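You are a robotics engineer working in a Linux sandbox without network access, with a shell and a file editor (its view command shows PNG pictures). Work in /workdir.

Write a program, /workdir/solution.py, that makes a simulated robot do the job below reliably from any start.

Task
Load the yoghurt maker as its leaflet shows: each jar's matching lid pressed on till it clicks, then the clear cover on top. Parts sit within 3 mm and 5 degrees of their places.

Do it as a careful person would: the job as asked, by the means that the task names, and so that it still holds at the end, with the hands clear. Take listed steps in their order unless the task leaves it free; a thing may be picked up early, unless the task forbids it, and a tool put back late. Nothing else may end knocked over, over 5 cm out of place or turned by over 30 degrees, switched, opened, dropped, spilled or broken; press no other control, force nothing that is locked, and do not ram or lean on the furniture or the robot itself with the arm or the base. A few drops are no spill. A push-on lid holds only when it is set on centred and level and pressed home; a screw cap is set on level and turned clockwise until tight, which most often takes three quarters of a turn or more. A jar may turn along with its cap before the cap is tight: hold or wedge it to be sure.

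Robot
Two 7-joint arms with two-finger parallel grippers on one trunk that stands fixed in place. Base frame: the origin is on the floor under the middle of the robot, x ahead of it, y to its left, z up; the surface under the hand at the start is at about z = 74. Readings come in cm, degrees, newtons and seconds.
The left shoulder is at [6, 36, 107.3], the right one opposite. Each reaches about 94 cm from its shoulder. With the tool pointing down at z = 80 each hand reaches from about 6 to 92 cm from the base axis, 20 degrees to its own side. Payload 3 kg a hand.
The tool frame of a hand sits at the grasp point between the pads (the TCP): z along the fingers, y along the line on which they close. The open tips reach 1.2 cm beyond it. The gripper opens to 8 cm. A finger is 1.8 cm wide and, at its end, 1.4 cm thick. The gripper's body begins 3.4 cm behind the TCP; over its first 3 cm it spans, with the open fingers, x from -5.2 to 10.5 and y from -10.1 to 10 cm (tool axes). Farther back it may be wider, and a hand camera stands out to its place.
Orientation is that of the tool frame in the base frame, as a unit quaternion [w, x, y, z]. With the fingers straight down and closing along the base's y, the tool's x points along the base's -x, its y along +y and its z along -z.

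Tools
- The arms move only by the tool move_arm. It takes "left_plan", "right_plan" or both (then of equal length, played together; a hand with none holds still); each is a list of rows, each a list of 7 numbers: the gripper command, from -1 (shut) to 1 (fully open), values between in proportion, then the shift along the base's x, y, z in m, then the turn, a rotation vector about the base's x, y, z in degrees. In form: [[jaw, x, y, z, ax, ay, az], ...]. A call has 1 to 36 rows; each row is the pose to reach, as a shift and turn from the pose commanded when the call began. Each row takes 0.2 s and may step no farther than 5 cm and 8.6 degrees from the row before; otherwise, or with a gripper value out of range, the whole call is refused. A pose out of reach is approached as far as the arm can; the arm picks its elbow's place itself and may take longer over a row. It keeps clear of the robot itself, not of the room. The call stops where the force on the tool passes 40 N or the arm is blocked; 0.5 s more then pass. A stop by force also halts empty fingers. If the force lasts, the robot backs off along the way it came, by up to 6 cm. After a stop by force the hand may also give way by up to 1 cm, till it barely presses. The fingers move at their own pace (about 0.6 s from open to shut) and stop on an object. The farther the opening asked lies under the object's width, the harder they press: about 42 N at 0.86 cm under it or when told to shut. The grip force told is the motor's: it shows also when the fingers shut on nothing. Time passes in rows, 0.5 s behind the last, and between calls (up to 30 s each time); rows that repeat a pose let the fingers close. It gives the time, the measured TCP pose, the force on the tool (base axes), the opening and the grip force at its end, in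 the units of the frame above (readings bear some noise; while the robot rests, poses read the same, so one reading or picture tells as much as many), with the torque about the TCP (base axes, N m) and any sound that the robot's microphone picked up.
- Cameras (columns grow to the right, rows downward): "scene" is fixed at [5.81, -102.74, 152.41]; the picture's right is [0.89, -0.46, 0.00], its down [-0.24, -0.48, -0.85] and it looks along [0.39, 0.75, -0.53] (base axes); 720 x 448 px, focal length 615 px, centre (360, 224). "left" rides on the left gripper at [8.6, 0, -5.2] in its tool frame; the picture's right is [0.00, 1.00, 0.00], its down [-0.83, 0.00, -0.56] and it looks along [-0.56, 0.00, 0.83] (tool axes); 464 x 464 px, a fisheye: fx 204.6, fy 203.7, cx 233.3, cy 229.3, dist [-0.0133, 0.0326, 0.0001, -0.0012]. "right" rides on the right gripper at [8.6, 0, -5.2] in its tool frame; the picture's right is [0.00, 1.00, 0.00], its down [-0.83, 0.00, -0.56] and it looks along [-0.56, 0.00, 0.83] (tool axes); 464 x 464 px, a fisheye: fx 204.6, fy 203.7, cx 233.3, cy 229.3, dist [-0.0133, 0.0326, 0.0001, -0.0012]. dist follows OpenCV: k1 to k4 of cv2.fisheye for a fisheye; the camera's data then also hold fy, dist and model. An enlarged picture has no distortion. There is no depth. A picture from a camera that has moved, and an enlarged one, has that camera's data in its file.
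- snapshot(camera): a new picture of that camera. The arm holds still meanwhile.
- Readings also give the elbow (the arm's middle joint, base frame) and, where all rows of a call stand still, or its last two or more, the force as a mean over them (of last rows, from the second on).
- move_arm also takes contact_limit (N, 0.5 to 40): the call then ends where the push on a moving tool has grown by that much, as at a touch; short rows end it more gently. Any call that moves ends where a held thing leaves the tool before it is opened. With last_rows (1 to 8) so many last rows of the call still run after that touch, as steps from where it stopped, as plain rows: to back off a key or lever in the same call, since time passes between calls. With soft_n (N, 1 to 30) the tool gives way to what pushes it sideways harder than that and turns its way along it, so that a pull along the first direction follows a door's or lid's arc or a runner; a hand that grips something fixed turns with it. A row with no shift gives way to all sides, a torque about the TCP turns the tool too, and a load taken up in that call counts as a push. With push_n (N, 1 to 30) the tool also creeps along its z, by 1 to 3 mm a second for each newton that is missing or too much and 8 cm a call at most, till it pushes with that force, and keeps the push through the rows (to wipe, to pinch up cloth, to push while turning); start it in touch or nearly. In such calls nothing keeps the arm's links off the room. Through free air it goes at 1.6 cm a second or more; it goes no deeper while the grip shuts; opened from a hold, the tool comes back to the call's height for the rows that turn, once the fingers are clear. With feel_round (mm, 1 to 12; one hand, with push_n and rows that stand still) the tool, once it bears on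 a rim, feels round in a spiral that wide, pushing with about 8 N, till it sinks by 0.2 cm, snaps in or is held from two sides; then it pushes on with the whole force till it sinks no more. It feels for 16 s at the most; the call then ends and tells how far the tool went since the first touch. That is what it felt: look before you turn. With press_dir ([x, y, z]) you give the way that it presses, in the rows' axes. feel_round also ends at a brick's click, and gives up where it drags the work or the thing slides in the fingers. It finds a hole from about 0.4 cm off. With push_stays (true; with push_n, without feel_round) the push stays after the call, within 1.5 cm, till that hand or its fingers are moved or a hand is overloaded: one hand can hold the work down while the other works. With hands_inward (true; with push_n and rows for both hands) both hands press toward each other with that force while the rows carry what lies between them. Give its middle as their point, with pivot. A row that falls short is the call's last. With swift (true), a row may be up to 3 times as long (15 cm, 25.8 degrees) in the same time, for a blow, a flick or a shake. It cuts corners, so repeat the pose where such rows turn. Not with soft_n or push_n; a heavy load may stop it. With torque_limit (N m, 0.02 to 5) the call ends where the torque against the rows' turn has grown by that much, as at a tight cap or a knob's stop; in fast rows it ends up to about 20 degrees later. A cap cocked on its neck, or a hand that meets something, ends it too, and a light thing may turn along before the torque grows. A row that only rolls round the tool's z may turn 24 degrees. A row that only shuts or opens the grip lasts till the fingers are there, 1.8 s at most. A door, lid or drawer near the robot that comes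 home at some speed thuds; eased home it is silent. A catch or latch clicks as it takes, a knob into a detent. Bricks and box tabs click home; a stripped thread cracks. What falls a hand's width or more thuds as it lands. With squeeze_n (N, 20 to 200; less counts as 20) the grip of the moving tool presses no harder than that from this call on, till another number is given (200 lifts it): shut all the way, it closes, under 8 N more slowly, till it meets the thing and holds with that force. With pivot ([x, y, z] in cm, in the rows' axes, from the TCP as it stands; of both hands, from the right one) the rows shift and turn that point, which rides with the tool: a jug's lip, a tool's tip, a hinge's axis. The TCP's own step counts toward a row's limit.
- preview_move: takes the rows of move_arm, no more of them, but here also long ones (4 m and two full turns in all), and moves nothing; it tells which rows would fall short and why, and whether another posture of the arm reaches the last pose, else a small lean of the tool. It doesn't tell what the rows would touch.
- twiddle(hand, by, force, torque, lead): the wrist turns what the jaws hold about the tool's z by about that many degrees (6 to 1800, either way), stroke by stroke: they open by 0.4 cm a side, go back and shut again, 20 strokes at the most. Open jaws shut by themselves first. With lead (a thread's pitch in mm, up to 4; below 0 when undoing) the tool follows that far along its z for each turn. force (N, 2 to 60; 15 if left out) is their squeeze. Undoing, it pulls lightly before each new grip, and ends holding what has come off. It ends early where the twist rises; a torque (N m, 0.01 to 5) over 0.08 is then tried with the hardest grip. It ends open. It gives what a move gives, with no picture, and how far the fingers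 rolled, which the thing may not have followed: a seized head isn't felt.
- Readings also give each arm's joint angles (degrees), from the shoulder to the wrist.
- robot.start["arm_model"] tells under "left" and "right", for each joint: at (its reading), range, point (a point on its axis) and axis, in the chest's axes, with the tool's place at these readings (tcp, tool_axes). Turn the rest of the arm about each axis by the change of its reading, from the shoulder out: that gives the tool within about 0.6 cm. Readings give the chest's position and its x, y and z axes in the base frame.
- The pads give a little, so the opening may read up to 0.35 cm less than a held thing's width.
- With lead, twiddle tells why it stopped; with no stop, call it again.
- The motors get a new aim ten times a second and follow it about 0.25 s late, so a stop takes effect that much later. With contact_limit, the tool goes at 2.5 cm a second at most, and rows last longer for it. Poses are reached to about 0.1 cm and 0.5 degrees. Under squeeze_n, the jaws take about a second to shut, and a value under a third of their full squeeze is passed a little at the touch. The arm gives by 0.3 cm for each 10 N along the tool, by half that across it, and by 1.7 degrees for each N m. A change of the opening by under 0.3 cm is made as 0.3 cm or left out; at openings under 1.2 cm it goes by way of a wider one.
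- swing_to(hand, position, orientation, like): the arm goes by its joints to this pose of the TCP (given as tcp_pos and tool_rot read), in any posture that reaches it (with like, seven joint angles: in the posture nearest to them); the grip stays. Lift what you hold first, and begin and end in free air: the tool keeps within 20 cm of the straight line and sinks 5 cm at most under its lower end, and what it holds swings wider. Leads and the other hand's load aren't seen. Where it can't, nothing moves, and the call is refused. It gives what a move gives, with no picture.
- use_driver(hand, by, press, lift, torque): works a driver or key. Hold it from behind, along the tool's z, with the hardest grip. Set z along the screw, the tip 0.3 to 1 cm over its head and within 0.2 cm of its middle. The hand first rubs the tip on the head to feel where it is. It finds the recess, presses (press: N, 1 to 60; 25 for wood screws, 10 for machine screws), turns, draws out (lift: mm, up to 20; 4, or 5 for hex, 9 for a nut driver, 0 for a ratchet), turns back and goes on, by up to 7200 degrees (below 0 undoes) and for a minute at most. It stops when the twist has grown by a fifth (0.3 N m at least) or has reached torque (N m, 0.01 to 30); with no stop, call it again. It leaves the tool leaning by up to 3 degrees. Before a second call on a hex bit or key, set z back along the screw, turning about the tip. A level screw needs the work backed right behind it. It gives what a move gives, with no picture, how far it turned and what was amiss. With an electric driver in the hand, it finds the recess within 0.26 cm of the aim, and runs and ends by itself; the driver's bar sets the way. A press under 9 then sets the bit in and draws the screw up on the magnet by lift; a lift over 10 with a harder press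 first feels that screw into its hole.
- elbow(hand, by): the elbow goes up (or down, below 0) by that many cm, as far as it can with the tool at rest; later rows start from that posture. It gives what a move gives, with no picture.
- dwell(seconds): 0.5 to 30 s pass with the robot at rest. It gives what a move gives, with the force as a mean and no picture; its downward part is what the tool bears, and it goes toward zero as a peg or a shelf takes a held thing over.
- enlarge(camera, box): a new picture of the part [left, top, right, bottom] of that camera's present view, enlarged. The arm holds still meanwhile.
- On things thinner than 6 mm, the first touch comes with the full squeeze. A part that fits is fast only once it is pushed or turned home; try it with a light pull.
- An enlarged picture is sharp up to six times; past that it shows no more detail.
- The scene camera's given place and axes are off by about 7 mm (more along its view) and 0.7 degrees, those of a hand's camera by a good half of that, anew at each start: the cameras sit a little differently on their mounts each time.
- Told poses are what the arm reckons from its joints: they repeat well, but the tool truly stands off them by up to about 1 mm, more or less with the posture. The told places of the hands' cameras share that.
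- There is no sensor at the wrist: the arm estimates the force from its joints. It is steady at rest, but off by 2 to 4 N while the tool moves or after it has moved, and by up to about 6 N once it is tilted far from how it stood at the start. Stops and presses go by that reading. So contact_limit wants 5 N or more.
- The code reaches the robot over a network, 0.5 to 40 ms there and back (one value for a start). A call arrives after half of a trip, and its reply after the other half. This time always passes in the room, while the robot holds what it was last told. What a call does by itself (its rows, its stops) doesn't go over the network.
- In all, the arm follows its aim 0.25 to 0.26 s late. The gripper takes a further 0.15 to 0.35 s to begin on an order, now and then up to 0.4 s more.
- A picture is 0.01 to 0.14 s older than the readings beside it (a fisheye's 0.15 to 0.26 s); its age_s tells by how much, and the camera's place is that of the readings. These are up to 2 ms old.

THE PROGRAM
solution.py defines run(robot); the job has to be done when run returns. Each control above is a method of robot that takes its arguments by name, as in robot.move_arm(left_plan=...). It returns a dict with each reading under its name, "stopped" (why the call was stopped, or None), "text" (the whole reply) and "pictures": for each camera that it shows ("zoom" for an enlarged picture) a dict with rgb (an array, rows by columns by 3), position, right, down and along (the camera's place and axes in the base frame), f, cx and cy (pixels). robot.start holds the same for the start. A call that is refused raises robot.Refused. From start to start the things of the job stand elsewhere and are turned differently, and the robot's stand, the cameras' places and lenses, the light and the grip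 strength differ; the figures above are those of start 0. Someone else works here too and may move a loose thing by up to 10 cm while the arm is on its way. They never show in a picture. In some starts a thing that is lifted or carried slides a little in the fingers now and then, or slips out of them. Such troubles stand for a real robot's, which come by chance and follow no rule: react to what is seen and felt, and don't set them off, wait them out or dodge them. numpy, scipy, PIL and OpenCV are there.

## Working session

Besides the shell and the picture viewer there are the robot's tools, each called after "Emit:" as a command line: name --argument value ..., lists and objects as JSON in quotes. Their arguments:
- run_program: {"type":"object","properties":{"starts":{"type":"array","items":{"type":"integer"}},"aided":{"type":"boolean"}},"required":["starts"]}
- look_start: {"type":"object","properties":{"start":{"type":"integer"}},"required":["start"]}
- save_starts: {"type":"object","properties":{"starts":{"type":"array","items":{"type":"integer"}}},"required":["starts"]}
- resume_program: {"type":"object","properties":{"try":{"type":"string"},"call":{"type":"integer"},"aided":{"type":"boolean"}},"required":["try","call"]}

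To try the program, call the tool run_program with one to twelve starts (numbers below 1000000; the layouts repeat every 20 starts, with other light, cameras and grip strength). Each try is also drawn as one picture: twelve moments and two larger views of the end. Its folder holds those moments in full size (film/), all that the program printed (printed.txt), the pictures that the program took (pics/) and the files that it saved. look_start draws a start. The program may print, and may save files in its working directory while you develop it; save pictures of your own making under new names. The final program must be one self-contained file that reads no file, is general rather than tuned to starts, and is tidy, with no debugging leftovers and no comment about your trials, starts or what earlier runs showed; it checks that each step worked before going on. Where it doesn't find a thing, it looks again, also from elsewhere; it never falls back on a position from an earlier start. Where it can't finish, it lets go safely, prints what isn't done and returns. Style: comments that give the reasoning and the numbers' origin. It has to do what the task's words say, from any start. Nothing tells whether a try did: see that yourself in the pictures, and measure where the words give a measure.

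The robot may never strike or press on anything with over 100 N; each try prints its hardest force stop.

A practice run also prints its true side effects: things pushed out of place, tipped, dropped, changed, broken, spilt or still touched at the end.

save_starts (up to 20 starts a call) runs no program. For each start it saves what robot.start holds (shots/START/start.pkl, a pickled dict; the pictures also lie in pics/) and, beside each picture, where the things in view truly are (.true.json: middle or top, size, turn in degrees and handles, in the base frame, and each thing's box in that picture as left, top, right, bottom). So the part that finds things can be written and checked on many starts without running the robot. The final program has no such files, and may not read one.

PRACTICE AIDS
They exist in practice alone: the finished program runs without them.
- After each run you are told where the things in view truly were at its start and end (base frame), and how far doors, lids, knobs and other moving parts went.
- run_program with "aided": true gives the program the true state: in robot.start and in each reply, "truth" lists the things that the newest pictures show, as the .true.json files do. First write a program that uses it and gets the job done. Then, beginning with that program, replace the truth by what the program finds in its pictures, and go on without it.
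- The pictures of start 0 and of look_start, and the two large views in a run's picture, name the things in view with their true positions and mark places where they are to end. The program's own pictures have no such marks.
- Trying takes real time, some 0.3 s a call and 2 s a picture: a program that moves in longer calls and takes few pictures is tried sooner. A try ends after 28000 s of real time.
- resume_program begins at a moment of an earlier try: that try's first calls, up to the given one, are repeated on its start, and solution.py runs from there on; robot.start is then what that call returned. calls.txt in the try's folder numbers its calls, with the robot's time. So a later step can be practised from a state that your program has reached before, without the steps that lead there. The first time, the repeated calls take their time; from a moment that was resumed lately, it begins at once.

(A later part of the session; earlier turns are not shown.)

Emit:
run_program --starts '[610,611,612,613,614,615,616,617,618,619]'

```text
start 610: the program ran to its end; ended at 882 s after 648 calls; force stops 0; side effects: none; picture: runs/030_start610/film.png
truly, at the start (base frame, cm): yoghurt maker middle [68.2, -0.1, 77.5], turned -90.0 degrees; white yoghurt jar middle [75.3, 34.5, 78.3], turned -90.0 degrees; white yoghurt jar middle [57.2, 26.1, 78.3], turned 69.0 degrees; pink yoghurt jar middle [67.0, 35.6, 78.3], turned 20.0 degrees; pink yoghurt jar middle [45.8, 13.8, 78.3], turned 164.0 degrees; green yoghurt jar middle [74.0, 27.4, 78.3], turned -90.0 degrees; green yoghurt jar middle [74.6, 19.9, 78.3], turned 123.0 degrees; clear cover middle [68.0, -26.3, 79.1], turned -90.0 degrees; white jar lid middle [51.6, -14.5, 75.8], turned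 -90.0 degrees; white jar lid middle [49.1, 5.5, 75.8], turned 87.0 degrees; pink jar lid middle [51.5, -23.0, 75.8], turned -90.0 degrees; pink jar lid middle [47.3, 23.4, 75.8], turned -81.0 degrees; green jar lid middle [53.5, -39.1, 75.7], turned -158.0 degrees; green jar lid middle [54.0, -4.9, 75.8], turned 22.0 degrees; long wooden board middle [61.2, 0.0, 74.6], turned -90.0 degrees; red napkin middle [87.6, -31.8, 76.5], its own corners [[92.4, -22.6, 74.2], [85.4, -28.8, 74.1], [86.2, -43.0, 74.1], [93.1, -27.8, 74.1]], 17% lying open
truly, at the end (base frame, cm): yoghurt maker middle [68.2, -0.1, 77.5], turned -90.0 degrees; white yoghurt jar middle [64.6, 7.5, 80.5], turned -70.0 degrees; white yoghurt jar middle [72.0, 7.4, 80.5], turned -12.0 degrees; pink yoghurt jar middle [64.6, -0.1, 80.5], turned 10.0 degrees; pink yoghurt jar middle [72.0, -0.1, 80.5], turned 144.0 degrees; green yoghurt jar middle [64.5, -7.6, 80.5], turned -170.0 degrees; green yoghurt jar middle [71.8, -7.6, 80.5], turned 23.0 degrees; clear cover middle [68.1, -0.2, 83.1], turned -90.0 degrees; white jar lid middle [64.6, 7.5, 83.2], turned -81.0 degrees; white jar lid middle [72.0, 7.4, 83.2], turned 97.0 degrees; pink jar lid middle [64.6, -0.1, 83.2], turned -70.0 degrees; pink jar lid middle [72.0, -0.1, 83.2], turned -91.0 degrees; green jar lid middle [64.5, -7.6, 83.2], turned -18.0 degrees; green jar lid middle [71.8, -7.6, 83.2], turned 52.0 degrees
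Looking again: stopped in row 6 (left hand): the held thing left the tool; the commanded pose is now the measured one
Looking again: stopped in row 4 (left hand): the held thing left the tool; the commanded pose is now the measured one
Done: six jars, six clicked lids and the cover.

start 611: the program ran to its end; ended at 940 s after 682 calls; force stops 0; side effects: none; picture: runs/030_start611/film.png
truly, at the start (base frame, cm): yoghurt maker middle [73.7, -3.6, 77.5], turned -93.0 degrees; white yoghurt jar middle [68.0, 32.0, 78.3], turned 5.0 degrees; white yoghurt jar middle [62.5, 17.3, 78.3], turned -74.0 degrees; pink yoghurt jar middle [71.6, 23.3, 78.3], turned -123.0 degrees; pink yoghurt jar middle [83.3, 13.8, 78.3], turned -165.0 degrees; green yoghurt jar middle [80.7, 23.6, 78.3], turned -93.0 degrees; green yoghurt jar middle [53.7, 19.2, 78.3], turned -153.0 degrees; clear cover middle [72.4, -29.7, 79.1], turned -93.0 degrees; white jar lid middle [59.7, -20.6, 75.8], turned -146.0 degrees; white jar lid middle [57.8, 8.2, 75.8], turned -93.0 degrees; pink jar lid middle [49.4, -26.5, 75.8], turned 16.0 degrees; pink jar lid middle [57.4, -0.3, 75.8], turned -93.0 degrees; green jar lid middle [50.9, -36.7, 75.8], turned -17.0 degrees; green jar lid middle [60.8, -9.8, 75.8], turned -1.0 degrees; long wooden board middle [66.7, -3.2, 74.6], turned -93.0 degrees; red napkin middle [91.9, -36.0, 76.5], its own corners [[97.0, -27.0, 74.2], [89.7, -32.9, 74.1], [90.0, -47.2, 74.1], [97.4, -32.2, 74.1]], 17% lying open
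truly, at the end (base frame, cm): yoghurt maker middle [73.7, -3.5, 77.5], turned -93.0 degrees; white yoghurt jar middle [70.3, 4.2, 80.5], turned -24.0 degrees; white yoghurt jar middle [77.8, 3.9, 80.5], turned -153.0 degrees; pink yoghurt jar middle [77.4, -3.7, 80.5], turned -152.0 degrees; pink yoghurt jar middle [70.0, -3.3, 80.5], turned 171.0 degrees; green yoghurt jar middle [69.6, -10.7, 80.5], turned -113.0 degrees; green yoghurt jar middle [77.1, -11.2, 80.5], turned -153.0 degrees; clear cover middle [73.7, -3.4, 83.1], turned -93.0 degrees; white jar lid middle [70.3, 4.2, 83.2], turned -117.0 degrees; white jar lid middle [77.8, 3.9, 83.2], turned -103.0 degrees; pink jar lid middle [70.0, -3.3, 83.2], turned 21.0 degrees; pink jar lid middle [77.4, -3.7, 83.2], turned -72.0 degrees; green jar lid middle [69.6, -10.7, 83.2], turned -12.0 degrees; green jar lid middle [77.1, -11.2, 83.2], turned 39.0 degrees
Looking again: stopped in row 5 (left hand): the held thing left the tool; the commanded pose is now the measured one
Looking again: stopped in row 8 (right hand): the held thing left the tool; the commanded pose is now the measured one
Done: six jars, six clicked lids and the cover.

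start 612: the program ran to its end; ended at 802 s after 586 calls; force stops 0; side effects: none; picture: runs/030_start612/film.png
truly, at the start (base frame, cm): yoghurt maker middle [67.7, -2.4, 77.5], turned -102.0 degrees; white yoghurt jar middle [71.3, 33.6, 78.3], turned 40.0 degrees; white yoghurt jar middle [86.7, 12.3, 76.5], turned 85.0 degrees; pink yoghurt jar middle [52.0, 30.1, 78.3], turned -20.0 degrees; pink yoghurt jar middle [52.7, 22.5, 78.3], turned 66.0 degrees; green yoghurt jar middle [81.8, 23.0, 78.3], turned -41.0 degrees; green yoghurt jar middle [69.0, 19.3, 78.3], turned 80.0 degrees; clear cover middle [62.2, -28.0, 79.1], turned -102.0 degrees; white jar lid middle [48.6, -13.1, 75.8], turned -102.0 degrees; white jar lid middle [47.9, 13.9, 75.8], turned 43.0 degrees; pink jar lid middle [44.1, -23.5, 75.8], turned 106.0 degrees; pink jar lid middle [47.6, 5.4, 75.8], turned 170.0 degrees; green jar lid middle [38.3, -35.5, 75.6], turned -179.0 degrees; green jar lid middle [52.6, -4.9, 75.8], turned 71.0 degrees; long wooden board middle [60.9, -0.9, 74.6], turned -102.0 degrees; red napkin middle [80.4, -37.3, 76.5], its own corners [[86.9, -29.3, 74.2], [78.8, -34.0, 74.1], [76.7, -48.1, 74.1], [86.5, -34.5, 74.1]], 17% lying open
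truly, at the end (base frame, cm): yoghurt maker middle [67.8, -2.4, 77.5], turned -102.0 degrees; white yoghurt jar middle [73.1, 4.2, 80.5], turned -20.0 degrees; white yoghurt jar middle [65.8, 5.8, 80.5], turned -49.0 degrees; pink yoghurt jar middle [64.2, -1.5, 80.5], turned -30.0 degrees; pink yoghurt jar middle [71.5, -3.2, 80.5], turned 87.0 degrees; green yoghurt jar middle [69.9, -10.4, 80.5], turned -101.0 degrees; green yoghurt jar middle [62.5, -8.9, 80.5], turned 40.0 degrees; clear cover middle [67.7, -2.4, 83.1], turned -102.0 degrees; white jar lid middle [65.8, 5.8, 83.2], turned -82.0 degrees; white jar lid middle [73.1, 4.2, 83.2], turned 24.0 degrees; pink jar lid middle [64.2, -1.5, 83.2], turned 139.0 degrees; pink jar lid middle [71.5, -3.2, 83.2], turned 160.0 degrees; green jar lid middle [62.5, -8.9, 83.2], turned 159.0 degrees; green jar lid middle [69.9, -10.4, 83.2], turned 100.0 degrees; crank knob middle [64.3, -51.8, 75.7], turned -102.0 degrees
Looking again: stopped in row 3 (right hand): the held thing left the tool; the commanded pose is now the measured one
Done: six jars, six clicked lids and the cover.

start 613: the program ran to its end; ended at 685 s after 502 calls; force stops 0; side effects: none; picture: runs/030_start613/film.png
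truly, at the start (base frame, cm): yoghurt maker middle [58.3, 7.5, 77.5], turned -89.0 degrees; white yoghurt jar middle [37.7, 34.4, 78.3], turned -135.0 degrees; white yoghurt jar middle [65.6, 26.3, 78.3], turned -155.0 degrees; pink yoghurt jar middle [53.4, 39.1, 78.3], turned -114.0 degrees; pink yoghurt jar middle [54.6, 26.1, 78.3], turned -89.0 degrees; green yoghurt jar middle [63.2, 35.1, 78.3], turned -89.0 degrees; green yoghurt jar middle [43.5, 22.3, 78.3], turned 1.0 degrees; clear cover middle [59.0, -18.7, 79.1], turned -89.0 degrees; white jar lid middle [42.2, -7.5, 75.8], turned -89.0 degrees; white jar lid middle [34.9, 19.3, 75.8], turned 145.0 degrees; pink jar lid middle [38.1, -17.3, 75.8], turned 94.0 degrees; pink jar lid middle [35.0, 10.1, 75.8], turned 101.0 degrees; green jar lid middle [46.9, -24.3, 75.8], turned 101.0 degrees; green jar lid middle [42.0, 1.0, 75.8], turned -89.0 degrees; long wooden board middle [51.3, 7.3, 74.6], turned -89.0 degrees; yoghurt maker leaflet middle [82.6, 14.2, 87.3], turned -89.0 degrees
truly, at the end (base frame, cm): yoghurt maker middle [58.3, 7.5, 77.5], turned -89.0 degrees; white yoghurt jar middle [54.4, 14.9, 80.5], turned 175.0 degrees; white yoghurt jar middle [61.8, 15.1, 80.5], turned -175.0 degrees; pink yoghurt jar middle [54.6, 7.5, 80.5], turned -124.0 degrees; pink yoghurt jar middle [62.1, 7.5, 80.5], turned -99.0 degrees; green yoghurt jar middle [54.8, 0.0, 80.5], turned -127.0 degrees; green yoghurt jar middle [62.3, 0.2, 80.5], turned -29.0 degrees; clear cover middle [58.3, 7.5, 83.1], turned -88.0 degrees; white jar lid middle [61.8, 15.1, 83.2], turned -79.0 degrees; white jar lid middle [54.4, 14.9, 83.2], turned 145.0 degrees; pink jar lid middle [54.6, 7.5, 83.2], turned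 105.0 degrees; pink jar lid middle [62.1, 7.5, 83.2], turned 111.0 degrees; green jar lid middle [54.8, 0.0, 83.2], turned 131.0 degrees; green jar lid middle [62.3, 0.2, 83.2], turned -84.0 degrees; crank knob middle [66.6, -41.3, 75.7], turned -89.0 degrees
Done: six jars, six clicked lids and the cover.

start 614: the program ran to its end; ended at 777 s after 568 calls; force stops 0; side effects: none; picture: runs/030_start614/film.png
truly, at the start (base frame, cm): yoghurt maker middle [63.6, 8.7, 77.5], turned -86.0 degrees; white yoghurt jar middle [56.7, 40.8, 78.3], turned 20.0 degrees; white yoghurt jar middle [70.8, 29.1, 78.3], turned -115.0 degrees; pink yoghurt jar middle [45.9, 42.1, 78.3], turned -2.0 degrees; pink yoghurt jar middle [59.0, 29.8, 78.3], turned -40.0 degrees; green yoghurt jar middle [67.5, 36.5, 78.3], turned -86.0 degrees; green yoghurt jar middle [40.2, 27.0, 78.3], turned -180.0 degrees; clear cover middle [65.2, -17.4, 79.1], turned -86.0 degrees; white jar lid middle [42.3, -7.1, 75.8], turned -10.0 degrees; white jar lid middle [42.8, 19.2, 75.8], turned 142.0 degrees; pink jar lid middle [51.4, -12.7, 75.8], turned -47.0 degrees; pink jar lid middle [41.0, 8.8, 75.8], turned -81.0 degrees; green jar lid middle [46.1, -29.0, 75.8], turned -49.0 degrees; green jar lid middle [47.5, 1.7, 75.8], turned -86.0 degrees; long wooden board middle [56.6, 8.3, 74.6], turned -86.0 degrees
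truly, at the end (base frame, cm): yoghurt maker middle [63.7, 8.8, 77.5], turned -86.0 degrees; white yoghurt jar middle [59.5, 16.0, 80.5], turned -20.0 degrees; white yoghurt jar middle [67.0, 16.5, 80.5], turned -134.0 degrees; pink yoghurt jar middle [67.4, 9.0, 80.5], turned -31.0 degrees; pink yoghurt jar middle [59.8, 8.6, 80.5], turned 8.0 degrees; green yoghurt jar middle [67.8, 1.6, 80.5], turned -147.0 degrees; green yoghurt jar middle [60.4, 1.1, 80.5], turned 141.0 degrees; clear cover middle [63.7, 8.8, 83.1], turned -86.0 degrees; white jar lid middle [67.0, 16.5, 83.2], turned 10.0 degrees; white jar lid middle [59.5, 16.0, 83.2], turned 132.0 degrees; pink jar lid middle [59.9, 8.6, 83.2], turned -16.0 degrees; pink jar lid middle [67.4, 9.0, 83.2], turned -71.0 degrees; green jar lid middle [60.4, 1.1, 83.2], turned -38.0 degrees; green jar lid middle [67.8, 1.6, 83.2], turned -76.0 degrees
Looking again: the pink jar isn't where it was
Done: six jars, six clicked lids and the cover.

start 615: the program ran to its end; ended at 694 s after 494 calls; force stops 0; side effects: none; picture: runs/030_start615/film.png
truly, at the start (base frame, cm): yoghurt maker middle [74.1, 1.8, 77.5], turned -9.0 degrees; white yoghurt jar middle [71.7, 28.6, 78.3], turned 153.0 degrees; white yoghurt jar middle [79.8, 14.7, 78.3], turned -94.0 degrees; pink yoghurt jar middle [62.7, 28.7, 78.3], turned -172.0 degrees; pink yoghurt jar middle [71.1, 15.3, 78.3], turned -94.0 degrees; green yoghurt jar middle [83.1, 23.2, 78.3], turned 141.0 degrees; green yoghurt jar middle [54.8, 21.3, 78.3], turned 149.0 degrees; clear cover middle [71.0, -29.7, 79.1], turned -94.0 degrees; white jar lid middle [64.5, -12.9, 75.8], turned -174.0 degrees; white jar lid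 middle [54.1, 10.9, 75.8], turned -37.0 degrees; pink jar lid middle [51.3, -24.9, 75.8], turned -154.0 degrees; pink jar lid middle [50.8, 1.9, 75.8], turned -80.0 degrees; green jar lid middle [54.5, -39.1, 75.8], turned 68.0 degrees; green jar lid middle [56.0, -8.3, 75.8], turned -94.0 degrees; long wooden board middle [65.9, -3.0, 74.6], turned -94.0 degrees
truly, at the end (base frame, cm): yoghurt maker middle [74.1, 1.8, 77.5], turned -9.0 degrees; white yoghurt jar middle [67.4, 6.8, 80.5], turned 133.0 degrees; white yoghurt jar middle [66.2, -0.6, 80.5], turned 6.0 degrees; pink yoghurt jar middle [73.4, -1.8, 80.5], turned 136.0 degrees; pink yoghurt jar middle [74.7, 5.6, 80.5], turned -94.0 degrees; green yoghurt jar middle [82.1, 4.4, 80.5], turned 150.0 degrees; green yoghurt jar middle [80.8, -3.1, 80.5], turned 140.0 degrees; clear cover middle [74.0, 1.8, 83.1], turned -10.0 degrees; white jar lid middle [66.2, -0.6, 83.2], turned 136.0 degrees; white jar lid middle [67.4, 6.8, 83.2], turned -47.0 degrees; pink jar lid middle [73.4, -1.8, 83.2], turned -134.0 degrees; pink jar lid middle [74.7, 5.6, 83.2], turned -81.0 degrees; green jar lid middle [80.8, -3.1, 83.2], turned 39.0 degrees; green jar lid middle [82.1, 4.4, 83.2], turned -133.0 degrees
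Done: six jars, six clicked lids and the cover.

start 616: the program ran to its end; ended at 674 s after 503 calls; force stops 0; side effects: none; picture: runs/030_start616/film.png
truly, at the start (base frame, cm): yoghurt maker middle [51.1, 5.4, 77.5], turned -90.0 degrees; white yoghurt jar middle [37.5, 35.6, 78.3], turned 46.0 degrees; white yoghurt jar middle [56.8, 24.1, 78.3], turned -90.0 degrees; pink yoghurt jar middle [51.3, 42.1, 78.3], turned 143.0 degrees; pink yoghurt jar middle [48.0, 24.1, 78.3], turned -90.0 degrees; green yoghurt jar middle [56.8, 32.9, 78.3], turned -90.0 degrees; green yoghurt jar middle [37.0, 22.6, 78.3], turned -146.0 degrees; clear cover middle [51.1, -20.8, 79.1], turned -90.0 degrees; white jar lid middle [30.5, -9.0, 75.8], turned 44.0 degrees; white jar lid middle [27.5, 19.5, 75.8], turned 103.0 degrees; pink jar lid middle [34.6, -17.6, 75.8], turned -90.0 degrees; pink jar lid middle [27.4, 0.4, 75.8], turned -1.0 degrees; green jar lid middle [28.7, -33.5, 75.5], turned 79.0 degrees; green jar lid middle [34.6, -0.6, 75.8], turned -90.0 degrees; long wooden board middle [44.1, 5.4, 74.6], turned -90.0 degrees; red napkin middle [70.8, -26.2, 76.5], its own corners [[75.5, -16.9, 74.2], [68.5, -23.2, 74.1], [69.4, -37.5, 74.1], [76.2, -22.2, 74.1]], 17% lying open
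truly, at the end (base frame, cm): yoghurt maker middle [51.2, 5.4, 77.5], turned -90.0 degrees; white yoghurt jar middle [47.5, 12.9, 80.5], turned 6.0 degrees; white yoghurt jar middle [54.9, 12.9, 80.5], turned -90.0 degrees; pink yoghurt jar middle [47.4, 5.5, 80.5], turned 123.0 degrees; pink yoghurt jar middle [55.0, 5.3, 80.5], turned -110.0 degrees; green yoghurt jar middle [54.9, -2.1, 80.5], turned -130.0 degrees; green yoghurt jar middle [47.4, -2.2, 80.5], turned -167.0 degrees; clear cover middle [51.1, 5.5, 83.1], turned -90.0 degrees; white jar lid middle [54.9, 12.9, 83.2], turned 44.0 degrees; white jar lid middle [47.5, 12.9, 83.2], turned 115.0 degrees; pink jar lid middle [47.4, 5.5, 83.2], turned -81.0 degrees; pink jar lid middle [55.0, 5.3, 83.2], turned -20.0 degrees; green jar lid middle [47.4, -2.2, 83.2], turned 171.0 degrees; green jar lid middle [54.9, -2.1, 83.2], turned -90.0 degrees; crank knob middle [58.0, -43.6, 75.7], turned -90.0 degrees; mill drawer middle [58.2, -53.1, 75.7], turned -90.0 degrees
Done: six jars, six clicked lids and the cover.

start 617: the program ran to its end; ended at 814 s after 609 calls; force stops 0; side effects: none; picture: runs/030_start617/film.png
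truly, at the start (base frame, cm): yoghurt maker middle [70.6, 19.2, 77.5], turned -78.0 degrees; white yoghurt jar middle [55.8, 46.3, 78.3], turned 95.0 degrees; white yoghurt jar middle [72.3, 38.7, 78.3], turned -78.0 degrees; pink yoghurt jar middle [67.4, 56.0, 78.3], turned 62.0 degrees; pink yoghurt jar middle [64.5, 38.6, 78.3], turned 147.0 degrees; green yoghurt jar middle [70.5, 47.3, 78.3], turned -78.0 degrees; green yoghurt jar middle [44.9, 39.7, 78.3], turned 26.0 degrees; clear cover middle [75.9, -6.4, 79.1], turned -78.0 degrees; white jar lid middle [59.5, 1.6, 75.8], turned -74.0 degrees; white jar lid middle [49.4, 25.7, 75.8], turned -88.0 degrees; pink jar lid middle [55.0, -8.3, 75.8], turned -95.0 degrees; pink jar lid middle [55.8, 18.8, 75.8], turned -147.0 degrees; green jar lid middle [65.7, -21.7, 75.7], turned 161.0 degrees; green jar lid middle [55.7, 10.0, 75.8], turned -78.0 degrees; long wooden board middle [63.7, 17.8, 74.6], turned -78.0 degrees; red napkin middle [96.2, -7.7, 76.5], its own corners [[99.0, 2.3, 74.2], [93.4, -5.2, 74.1], [97.2, -19.0, 74.1], [100.7, -2.6, 74.1]], 17% lying open
truly, at the end (base frame, cm): yoghurt maker middle [70.6, 19.2, 77.5], turned -78.0 degrees; white yoghurt jar middle [72.8, 27.3, 80.5], turned 35.0 degrees; white yoghurt jar middle [65.3, 25.8, 80.5], turned -129.0 degrees; pink yoghurt jar middle [66.9, 18.5, 80.5], turned 22.0 degrees; pink yoghurt jar middle [74.2, 20.0, 80.5], turned 128.0 degrees; green yoghurt jar middle [68.3, 11.1, 80.5], turned -48.0 degrees; green yoghurt jar middle [75.7, 12.6, 80.5], turned -54.0 degrees; clear cover middle [70.6, 19.3, 83.1], turned -78.0 degrees; white jar lid middle [65.3, 25.8, 83.2], turned -94.0 degrees; white jar lid middle [72.8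, 27.3, 83.2], turned -98.0 degrees; pink jar lid middle [66.9, 18.5, 83.2], turned -86.0 degrees; pink jar lid middle [74.2, 20.0, 83.2], turned -177.0 degrees; green jar lid middle [68.3, 11.1, 83.2], turned -73.0 degrees; green jar lid middle [75.7, 12.6, 83.2], turned -88.0 degrees
Looking again: the yoghurt maker, its board or its leaflet isn't found
Done: six jars, six clicked lids and the cover.

start 618: the program ran to its end; ended at 3016 s after 2042 calls; force stops 0; side effects: raib lid1 on the floor; picture: runs/030_start618/film.png
truly, at the start (base frame, cm): yoghurt maker middle [53.5, 12.4, 77.5], turned -90.0 degrees; white yoghurt jar middle [51.9, 46.1, 78.3], turned -8.0 degrees; white yoghurt jar middle [58.8, 30.2, 78.3], turned -83.0 degrees; pink yoghurt jar middle [36.7, 37.6, 78.3], turned 63.0 degrees; pink yoghurt jar middle [47.4, 30.7, 78.3], turned -145.0 degrees; green yoghurt jar middle [67.8, 35.1, 76.6], turned -88.0 degrees; green yoghurt jar middle [35.2, 28.6, 78.3], turned -171.0 degrees; clear cover middle [58.9, -15.1, 79.1], turned -83.0 degrees; white jar lid middle [34.6, -5.1, 75.8], turned 15.0 degrees; white jar lid middle [33.9, 20.1, 75.8], turned 128.0 degrees; pink jar lid middle [37.2, -14.9, 75.8], turned 142.0 degrees; pink jar lid middle [38.9, 11.3, 75.8], turned -83.0 degrees; green jar lid middle [38.5, -24.2, 75.8], turned 141.0 degrees; green jar lid middle [40.0, 2.8, 75.8], turned -83.0 degrees; long wooden board middle [48.6, 10.0, 74.6], turned -83.0 degrees; yoghurt maker leaflet middle [83.0, 16.3, 87.3], turned -90.0 degrees
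truly, at the end (base frame, cm): yoghurt maker middle [53.5, 12.4, 77.5], turned -90.0 degrees; white yoghurt jar middle [49.8, 19.9, 80.5], turned -38.0 degrees; white yoghurt jar middle [57.3, 19.9, 80.5], turned -113.0 degrees; pink yoghurt jar middle [49.7, 12.4, 80.5], turned 109.0 degrees; pink yoghurt jar middle [57.3, 12.4, 80.5], turned -155.0 degrees; green yoghurt jar middle [49.8, 5.0, 80.5], turned -22.0 degrees; green yoghurt jar middle [57.2, 5.0, 80.5], turned 89.0 degrees; clear cover middle [58.9, -15.1, 79.1], turned -83.0 degrees; white jar lid middle [57.3, 19.9, 83.2], turned 55.0 degrees; white jar lid middle [16.4, 65.1, 2.8], turned 19.0 degrees; pink jar lid middle [57.3, 12.4, 83.2], turned 152.0 degrees; pink jar lid middle [49.7, 12.4, 83.2], turned -43.0 degrees; green jar lid middle [49.8, 5.0, 83.2], turned 161.0 degrees; green jar lid middle [57.2, 5.0, 83.2], turned -62.0 degrees; crank knob middle [68.7, -36.8, 75.7], turned -83.0 degrees
Looking again: stopped in row 9 (left hand): the held thing left the tool; the commanded pose is now the measured one
Looking again: no lid that is due was found where it can be gripped
Looking again: no lid that is due was found where it can be gripped
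Looking again: the white lid isn't where it was
Looking again: the white lid isn't where it was
Looking again: the white lid isn't where it was
Looking again: the white lid isn't where it was
Looking again: the white lid isn't where it was
Looking again: no lid that is due was found where it can be gripped
Looking again: the white lid isn't where it was
Looking again: no lid that is due was found where it can be gripped
Not done: the white lid isn't in its place; the cover isn't in its place

start 619: the program ran to its end; ended at 663 s after 490 calls; force stops 0; side effects: none; picture: runs/030_start619/film.png
truly, at the start (base frame, cm): yoghurt maker middle [60.8, 8.7, 77.5], turned -103.0 degrees; white yoghurt jar middle [62.0, 41.3, 78.3], turned 29.0 degrees; white yoghurt jar middle [49.9, 23.7, 78.3], turned -72.0 degrees; pink yoghurt jar middle [75.8, 41.2, 78.3], turned -137.0 degrees; pink yoghurt jar middle [60.0, 28.6, 78.3], turned -117.0 degrees; green yoghurt jar middle [72.5, 34.2, 78.3], turned -103.0 degrees; green yoghurt jar middle [42.0, 29.7, 78.3], turned 89.0 degrees; clear cover middle [54.8, -16.8, 79.1], turned -103.0 degrees; white jar lid middle [41.4, -1.6, 75.8], turned -103.0 degrees; white jar lid middle [45.9, 37.2, 75.8], turned 0.0 degrees; pink jar lid middle [37.2, -9.6, 75.8], turned -55.0 degrees; pink jar lid middle [45.3, 14.9, 75.8], turned -103.0 degrees; green jar lid middle [35.3, -26.0, 75.5], turned 128.0 degrees; green jar lid middle [43.4, 6.6, 75.8], turned -103.0 degrees; long wooden board middle [54.0, 10.3, 74.6], turned -103.0 degrees
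truly, at the end (base frame, cm): yoghurt maker middle [60.9, 8.7, 77.5], turned -103.0 degrees; white yoghurt jar middle [58.9, 16.9, 80.5], turned -1.0 degrees; white yoghurt jar middle [66.2, 15.2, 80.5], turned -72.0 degrees; pink yoghurt jar middle [57.3, 9.6, 80.5], turned 172.0 degrees; pink yoghurt jar middle [64.5, 7.9, 80.5], turned -138.0 degrees; green yoghurt jar middle [62.8, 0.6, 80.5], turned 167.0 degrees; green yoghurt jar middle [55.6, 2.3, 80.5], turned 141.0 degrees; clear cover middle [60.8, 8.8, 83.1], turned -103.0 degrees; white jar lid middle [66.2, 15.2, 83.2], turned -113.0 degrees; white jar lid middle [58.9, 16.9, 83.2], turned -50.0 degrees; pink jar lid middle [57.3, 9.6, 83.2], turned -55.0 degrees; pink jar lid middle [64.5, 7.9, 83.2], turned -124.0 degrees; green jar lid middle [55.6, 2.3, 83.2], turned 96.0 degrees; green jar lid middle [62.8, 0.6, 83.2], turned -113.0 degrees; crank knob middle [55.7, -40.4, 75.7], turned -104.0 degrees; mill drawer middle [53.7, -49.7, 75.7], turned -104.0 degrees
Done: six jars, six clicked lids and the cover.
```

View /workdir/runs/030_start618/film.png

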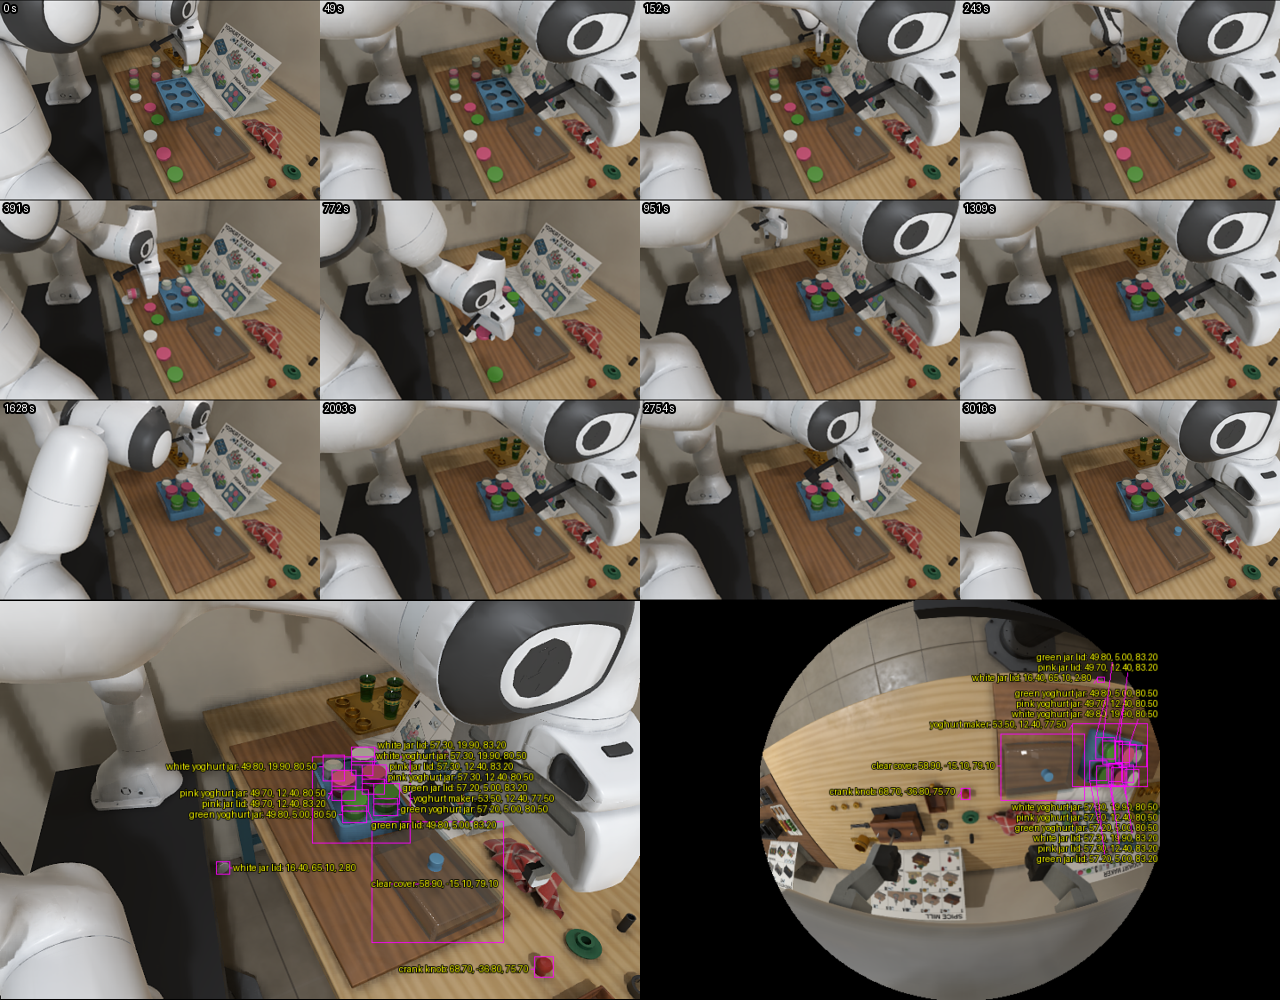

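```bash
cd /workdir && cat runs/030_start618/printed.txt && grep -n -i "left the tool" runs/030_start618/calls.txt | cut -c1-400; head -5 runs/030_start618/calls.txt | cut -c1-300; ls runs/030_start618/pics | wc -l; ls src; wc -l src/*
```

```text
Looking again: stopped in row 9 (left hand): the held thing left the tool; the commanded pose is now the measured one
Looking again: no lid that is due was found where it can be gripped
Looking again: no lid that is due was found where it can be gripped
Looking again: the white lid isn't where it was
Looking again: the white lid isn't where it was
Looking again: the white lid isn't where it was
Looking again: the white lid isn't where it was
Looking again: the white lid isn't where it was
Looking again: no lid that is due was found where it can be gripped
Looking again: the white lid isn't where it was
Looking again: no lid that is due was found where it can be gripped
Not done: the white lid isn't in its place; the cover isn't in its place
1 0.2 s preview_move
2 2.1 s move_arm
3 4.0 s move_arm
4 6.0 s move_arm
5 6.0 s preview_move
840
10_head.py
20_view.py
30_maker.py
40_outline.py
45_solids.py
50_search.py
60_arm.py
70_plan.py
80_handle.py
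90_job.py
  124 src/10_head.py
  108 src/20_view.py
  142 src/30_maker.py
  132 src/40_outline.py
   43 src/45_solids.py
  220 src/50_search.py
  208 src/60_arm.py
  186 src/70_plan.py
  148 src/80_handle.py
  352 src/90_job.py
 1663 total
```

```bash
cd /workdir && ls runs/030_start618/film; awk '$2>=290 && $2<=400' runs/030_start618/calls.txt | tr '\n' ';' | cut -c1-3000; echo; ls runs/030_start618/pics | sed -n 40,110p | tr '\n' ' '
```

```text
00_0s.png
01_49s.png
02_152s.png
03_243s.png
04_391s.png
05_772s.png
06_951s.png
07_1309s.png
08_1628s.png
09_2003s.png
10_2754s.png
11_3016s.png
203 290.3 s move_arm;204 290.3 s snapshot;205 290.4 s preview_move;206 292.3 s move_arm;207 292.3 s snapshot;208 293.5 s swing_to;209 293.5 s preview_move;210 296.1 s move_arm;211 296.1 s snapshot;212 296.1 s preview_move;213 298.6 s move_arm;214 298.7 s snapshot;215 298.7 s preview_move;216 301.0 s move_arm;217 301.0 s snapshot;218 302.3 s swing_to;219 302.3 s preview_move;220 304.2 s move_arm;221 306.2 s move_arm;222 307.3 s swing_to;223 307.3 s preview_move;224 309.5 s move_arm;225 311.6 s move_arm;226 311.6 s snapshot;227 313.2 s swing_to;228 313.2 s preview_move;229 315.1 s move_arm;230 315.1 s snapshot;231 316.3 s swing_to;232 316.3 s preview_move;233 318.8 s move_arm;234 318.8 s snapshot;235 318.9 s preview_move;236 321.4 s move_arm;237 321.4 s snapshot;238 321.4 s preview_move;239 323.6 s move_arm;240 323.6 s snapshot;241 323.6 s preview_move;242 325.8 s move_arm;243 327.9 s move_arm;244 329.1 s swing_to;245 331.2 s move_arm;246 332.5 s swing_to;247 332.5 s preview_move;248 334.6 s move_arm;249 336.8 s move_arm;250 336.8 s enlarge;251 337.8 s swing_to;252 337.8 s preview_move;253 340.6 s move_arm;254 340.6 s enlarge;255 340.6 s preview_move;256 342.7 s move_arm;257 344.9 s move_arm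;258 344.9 s preview_move;259 347.0 s move_arm;260 349.1 s move_arm;261 351.3 s move_arm;262 351.3 s enlarge;263 351.3 s preview_move;264 353.5 s move_arm;265 353.5 s enlarge;266 371.0 s preview_move;267 373.2 s move_arm;268 375.3 s move_arm;269 375.3 s enlarge;270 375.4 s preview_move;271 377.3 s move_arm;272 377.3 s enlarge;273 387.2 s preview_move;274 389.2 s move_arm;275 389.2 s enlarge;276 389.2 s preview_move;277 391.1 s move_arm;278 391.2 s enlarge;

099_zoom.png 1002_left.json 1002_left.png 1005_left.json 1005_left.png 1015_right.json 1015_right.png 1019_right.json 1019_right.png 1022_right.json 1022_right.png 1025_right.json 1025_right.png 102_zoom.json 102_zoom.png 1031_zoom.json 1031_zoom.png 1035_zoom.json 1035_zoom.png 1043_zoom.json 1043_zoom.png 1047_zoom.json 1047_zoom.png 1050_zoom.json 1050_zoom.png 1054_zoom.json 1054_zoom.png 1063_zoom.json 1063_zoom.png 1067_zoom.json 1067_zoom.png 1071_zoom.json 1071_zoom.png 1075_zoom.json 1075_zoom.png 1084_left.json 1084_left.png 1087_left.json 1087_left.png 108_zoom.json 108_zoom.png 1090_left.json 1090_left.png 1093_left.json 1093_left.png 1097_left.json 1097_left.png 1105_right.json 1105_right.png 1108_right.json 1108_right.png 1111_right.json 1111_right.png 1114_right.json 1114_right.png 1117_right.json 1117_right.png 1128_zoom.json 1128_zoom.png 1132_zoom.json 1132_zoom.png 1143_zoom.json 1143_zoom.png 1146_zoom.json 1146_zoom.png 114_zoom.json 114_zoom.png 1155_zoom.json 1155_zoom.png 1159_zoom.json 1159_zoom.png 
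```

```bash
cd /workdir && cat src/10_head.py src/60_arm.py
```

```text
"""Load the yoghurt maker as its leaflet shows: jars, then lids, then the cover.

The hands' cameras are calibrated on the maker, the leaflet gives each well's colour, and
the parts are found by fitting their outlines to several pictures. Each part is seen from
close up before it is gripped, in the fingers before it is set down, and again in its place.
A lid counts as pressed on only when its click is heard. After any surprise, such as a part
that was moved or has slipped out, the whole table is looked at anew.

Lengths are in cm, angles in degrees, forces in newtons, all in the base frame.
"""
from collections import Counter
from contextlib import suppress
from dataclasses import dataclass, replace
from itertools import product

import cv2
import numpy as np
from scipy.optimize import least_squares
from scipy.spatial.transform import Rotation

UP = np.array([0.0, 0.0, 1.0])
OVER = np.diag([1.0, -1.0, -1.0])       # turns a thing upside down
HANDS = ("left", "right")
COLOURS = ("white", "pink", "green")

# Sizes of the parts, measured in close-ups from calibrated hand cameras.
TABLE_Z = 74.0                  # given with the task
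BOARD, BOARD_HALF = 1.2, (38.5, 17.0)   # the parts stand on this board
MAKER_HALF, LABEL_HALF = (12.0, 8.3), 5.7   # the label is on the maker's -y wall
MAKER_H = 4.7                   # top of the rim, which surrounds the cover
WELL_PITCH, WELL_R = 7.5, 2.69
WELL_FLOOR, WELL_LIP = 2.2, 3.85    # the lip is where the well's chamfer ends
RIM, RIM_BEVEL = 0.7, 0.05
DECK = 4.0                      # the cover stands on this
JAR_R, JAR_H, YOGHURT_H = 2.6, 6.2, 4.4
LID_R, LID_H = 2.8, 1.3
LID_SEAT = 5.1                  # a clicked lid's lower edge over the jar's foot
COVER_HALF, COVER_H = (11.2, 7.5), 5.5
COVER_WALL, COVER_ROUND = 0.25, 0.6
KNOB_R, KNOB_TOP = 1.4, 7.8
# The leaflet's frame lies in its sheet, in the middle of the half-size "from above" drawing.
SHEET_MIDDLE, SHEET_HALF = (-13.7, 8.65), (21.0, 15.25)
SHEET_SLOPE, DRAWING_Z = 58.5, 6.0
MIDDLE = {"jar": JAR_H / 2, "lid": LID_H / 2, "cover": 7.1, "knob": 7.1}    # the cover's is in its knob
WIDTH = {"jar": 2 * JAR_R, "lid": 2 * LID_R, "cover": 2 * KNOB_R}

CAMERA = (8.6, 0.0, -5.2)       # a hand camera's place in the tool's frame, as given


# ---------------------------------------------------------------- geometry

def unit(v):
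    return v / np.maximum(np.linalg.norm(v, axis=-1, keepdims=True), 1e-9)


def turn(rotvec):
    return Rotation.from_rotvec(rotvec, degrees=True).as_matrix()


def about_z(angle):
    return turn(angle * UP)


def heading(v):
    return float(np.degrees(np.arctan2(v[1], v[0])))


def wrap(angle, period=360.0):
    return (angle + period / 2) % period - period / 2


def angle_between(a, b):
    return float(np.degrees(np.arccos(np.clip(unit(a) @ unit(b), -1, 1))))


def upright_to(axis):
    """The smallest rotation that takes the vertical to this axis."""
    side = np.cross(UP, axis)
    if np.linalg.norm(side) < 1e-6:
        side = np.array([1.0, 0.0, 0.0])
    return turn(unit(side) * angle_between(UP, axis))


def grid(*ranges):
    return np.stack(np.meshgrid(*ranges, indexing="ij"), -1).reshape(-1, len(ranges))


@dataclass(eq=False)
class Thing:
    """A part. Its frame has the origin in the middle of its underside and z upward."""
    kind: str                   # jar, lid, cover, maker or leaflet
    pos: np.ndarray
    rot: np.ndarray
    colour: str = ""
    score: float = 0.0          # how well its outline matched the pictures

    @property
    def axis(self):
        return self.rot[:, 2]

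    @property
    def lean(self):
        return angle_between(self.axis, UP)

    @property
    def middle(self):
        return self.pos + MIDDLE.get(self.kind, 0.0) * self.axis

    @property
    def name(self):
        return f"{self.colour} {self.kind}".strip()

    def at(self, local):
        return self.pos + np.asarray(local, float) @ self.rot.T

    def local(self, points):
        return (points - self.pos) @ self.rot

    def carry(self, other):
        """`other`, given in this thing's frame, in the frame that this thing is given in."""
        return replace(other, pos=self.at(other.pos), rot=self.rot @ other.rot)

    def inverse(self):
        return replace(self, pos=-self.pos @ self.rot, rot=self.rot.T)


# ---------------------------------------------------------------- the arms

DOWN = np.diag([-1.0, 1.0, -1.0])       # fingers down, camera toward the robot
OPEN = 8.0
TOUCH = 8.0                             # twice the force reading's error while the arm moves
LEAST_BEND, MOST_ROLL = -33.0, 164.0    # the ends of the last two joints, as the arm's model gives them
FULL_STRETCH, EASY_STRETCH = 70.5, 67.0  # shoulder to wrist; the two links add up to 71.9


class Setback(Exception):
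    """A step didn't work. The job looks at the table again and goes on from what it sees."""


def pointing(yaw, tilt=0.0, roll=0.0):
    """A tool orientation; a positive tilt swings the fingers away from the camera's side."""
    return Rotation.from_euler("ZYX", [yaw, -tilt, roll], degrees=True).as_matrix() @ DOWN


def yaw_of(rot):
    return heading(np.cross(rot[:, 1], UP))


def rotvec(rot):
    return Rotation.from_matrix(rot).as_rotvec(degrees=True)


class Arm:
    """One arm with its gripper and camera. Both arms share `readings`, the newest reply."""

    def __init__(self, robot, side, readings):
        self.robot, self.side, self.readings = robot, side, readings
        self.sign = 1 if side == "left" else -1
        self.jaw = OPEN
        self.clicks = 0             # heard during this arm's moves
        self.calibration = Calibration()
        self.first_pose = self.tool
        self.first_view = View(robot.start["pictures"][side], self.calibration, self.rot)
        model = robot.start["arm_model"][side]
        self.shoulder = np.add(robot.start["chest position"], model["point"][0])
        self.parking = self.shoulder + [42, 2 * self.sign, 8]       # with the elbow over the shoulder
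        self.mid_roll = self.sign * float(np.mean(model["range"][6]))   # the arms mirror each other
        wrist = np.subtract(model["point"][5], model["tcp"])
        self.wrist_back = abs(wrist @ model["axis"][6])
        self.wrist_aside = np.sqrt(wrist @ wrist - self.wrist_back ** 2)
        links = np.diff(np.array(model["point"])[[1, 3, 4]], axis=0)
        self.links = np.linalg.norm(links, axis=1)                  # upper arm and forearm
        self.crank = abs(wrap(angle_between(links[1], model["axis"][4]), 180))      # the elbow is offset
        self.mishaps = []           # tool poses at which something went wrong

    @property
    def pos(self):
        return np.array(self.readings[f"{self.side}_tcp_pos"], float)

    @property
    def rot(self):
        return Rotation.from_quat(np.roll(self.readings[f"{self.side}_tool_rot"], -1)).as_matrix()

    @property
    def tool(self):
        return Thing("tool", self.pos, self.rot)

    @property
    def gap(self):
        return self.readings[f"{self.side}_finger_gap"]

    def posture(self, pos, rot):
        """For tool poses: the wrist's centre, its distance from the shoulder, and the last
        joint's angle. Toward full stretch the wrist's offset points at the shoulder."""
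        x, z = rot[..., 0], rot[..., 2]
        back = pos - self.wrist_back * z
        inward = self.shoulder - back
        inward = unit(inward - (inward * z).sum(-1, keepdims=True) * z)
        wrist = back + self.wrist_aside * inward
        roll = np.degrees(np.arctan2((np.cross(x, inward) * z).sum(-1), (x * inward).sum(-1)))
        return wrist, np.linalg.norm(wrist - self.shoulder, axis=-1), self.mid_roll + wrap(roll - self.mid_roll)

    def bend(self, wrist, rot):
        """The sixth joint's angle with the elbow straight up: how far the hand hangs from the forearm."""
        reach, (upper, fore) = wrist - self.shoulder, self.links
        far, z = np.linalg.norm(reach, axis=-1), rot[..., 2]
        forearm = np.arcsin(-reach[..., 2] / far) + np.arccos(
            np.clip((far ** 2 + fore ** 2 - upper ** 2) / (2 * far * fore), -1, 1))
        return np.degrees(np.arctan2(-z[..., 2], (z * unit(reach * [1, 1, 0])).sum(-1)) - forearm) - self.crank

    def way(self, start, end, shares):
        """Poses along the straight line, turning the way round that the last joint allows."""
        angles = []
        for pos, rot in (start, end):
            yaw, pitch, roll = Rotation.from_matrix(rot @ DOWN).as_euler("ZYX", degrees=True)
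            middle = heading(pos - self.shoulder) + self.mid_roll
            angles.append(np.array([middle + wrap(yaw - middle), -pitch, roll]))
        return [(start[0] + s * (end[0] - start[0]), pointing(*(angles[0] + s * (angles[1] - angles[0]))))
                for s in shares]

    def rows(self, poses, origin):
        return {f"{self.side}_plan": [[float(v) for v in (self.jaw / 4 - 1, *(pos - origin[0]) / 100,
                                                          *rotvec(rot @ origin[1].T))] for pos, rot in poses]}

    def follow(self, poses, **options):
        """Play the poses as rows, 36 to a call. Rows count from the commanded pose, which in
        free air is within 0.1 cm of the measured one."""
        origin = self.pos, self.rot
        for i in range(0, len(poses), 36):
            reply = self.robot.move_arm(**self.rows(poses[i:i + 36], origin), **options)
            self.readings.update(reply)
            self.clicks += any(sound in reply["text"].partition("heard")[2] for sound in ("snap", "click"))
            origin = poses[i:i + 36][-1]
            if reply["stopped"]:
                break
        return reply

    def can_pass(self, poses):
        """Ask the robot whether the arm gets through these poses, one after the other."""
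        poses = [(self.pos, self.rot)] + list(poses)
        path = [p for a, b in zip(poses, poses[1:]) for p in self.way(a, b, (1 / 3, 2 / 3, 1))]
        try:
            return "would fall short" not in self.robot.preview_move(**self.rows(path, poses[0]))["text"]
        except self.robot.Refused:
            return False

    def move(self, pos, rot=None):
        """Go through free air with a soft start and stop, and come to rest for a picture."""
        start, end = (self.pos, self.rot), (np.asarray(pos, float), self.rot if rot is None else rot)
        rots = np.array([r for _, r in self.way(start, end, np.linspace(0, 1, 9))])
        swing = 8 * np.linalg.norm(rotvec(rots[1:] @ rots[:-1].transpose(0, 2, 1)), axis=1).max()
        # The middle rows are 1.5 times the mean; a row may take 5 cm and 8.6 degrees.
        count = int(1.5 * max(np.linalg.norm(end[0] - start[0]) / 4.5, swing / 8.0)) + 1
        s = np.arange(1, count + 1) / count
        reply = self.follow(self.way(start, end, [*(s * s * (3 - 2 * s)), 1, 1]))
        if reply["stopped"]:
            raise Setback(reply["stopped"])
        if np.linalg.norm(self.pos - end[0]) > 1.5:
            raise Setback(f"the {self.side} hand can't get where it should")

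    def creep(self, shift, step, limit):
        """Go straight in short rows until the push has grown by `limit`."""
        count = int(np.linalg.norm(shift) / step) + 1
        return self.follow([(self.pos + shift * (i + 1) / count, self.rot) for i in range(count)],
                           contact_limit=limit)

    def sink(self, pos, rot):
        """Go down to hover over the work, ready to stop at anything that was overlooked."""
        if self.creep(pos - self.pos, 0.5, TOUCH)["stopped"]:
            raise Setback(f"the {self.side} hand was stopped on its way down")
        self.move(pos, rot)         # takes out the joints' play
        if np.linalg.norm(self.pos - pos) > 0.3:
            raise Setback(f"the {self.side} hand falls short of its aim")

    def set_jaw(self, opening):
        self.jaw = min(opening, OPEN)
        self.follow([(self.pos, self.rot)] * 3)

    def look(self, at=None, span=None):
        """The whole picture, or a close-up that is `span` cm wide at the point `at`."""
        if at is None:
            picture = self.robot.snapshot(camera=self.side)["pictures"][self.side]
        else:       # the camera rides with the tool, so its first view tells where the point shows
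            point, size = self.first_pose.at(self.tool.local(at)), len(self.first_view.rgb)
            half = np.clip(span / 2 * self.first_view.pixels_per_cm(point), size / 12, size / 3)
            middle = np.clip(self.first_view.project(point), half, size - half)
            box = [int(v) for v in (*(middle - half), *(middle + half))]
            picture = self.robot.enlarge(camera=self.side, box=box)["pictures"]["zoom"]
        return View(picture, self.calibration, self.rot, self.gap)

    def swing(self, pos, rot):
        """Go by the joints into the posture that has the elbow straight up."""
        q, (wrist, _, roll) = self.readings[f"{self.side}_joint angles"], self.posture(pos, rot)
        like = [-self.sign * heading(wrist - self.shoulder), q[1], 0.0, q[3], 0.0, q[5], self.sign * float(roll)]
        self.readings.update(self.robot.swing_to(
            hand=self.side, position=pos.tolist(), like=like,
            orientation=np.roll(Rotation.from_matrix(rot).as_quat(), 1).tolist()))

    def untwist(self):
        """Rows let the first and third joints drift against each other, which in time swings
        the elbow far out to the side. Undo that where the hand is, in free air."""
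        if abs(self.readings[f"{self.side}_joint angles"][2]) > 12:
            with suppress(self.robot.Refused):
                self.swing(self.pos, self.rot)

    def travel(self, pos, rot):
        """Go a long way with an empty hand, if the arm can, untwisting it every 20 cm."""
        self.untwist()
        if not self.can_pass([(pos, rot)]):
            return False
        legs = int(np.linalg.norm(pos - self.pos) / 20) + 1
        for stop in self.way((self.pos, self.rot), (pos, rot), np.arange(1, legs) / legs):
            self.move(*stop)
            self.untwist()
        self.move(pos, rot)
        return True

    def aim_camera(self, eye, yaw, tilt):
        """Bring the camera to `eye`, or as near as the arm gets with ease."""
        middle = heading(eye - self.shoulder) + self.mid_roll
        rot = pointing(middle + np.clip(wrap(yaw - middle), 35 - MOST_ROLL, MOST_ROLL - 35), tilt)
        pos = eye - rot @ CAMERA
        for _ in range(4):
            stretch = self.posture(pos, rot)[1]
            pos = pos + unit((self.shoulder - pos) * [1, 1, 0]) * (stretch - np.clip(stretch, 30, EASY_STRETCH))
        self.jaw = OPEN
        self.travel(pos, rot)

    def park(self):
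        """Out of the other arm's way."""
        if np.linalg.norm(self.pos - self.parking) > 2 and not self.travel(self.parking, DOWN):
            self.swing(self.parking, DOWN)
```

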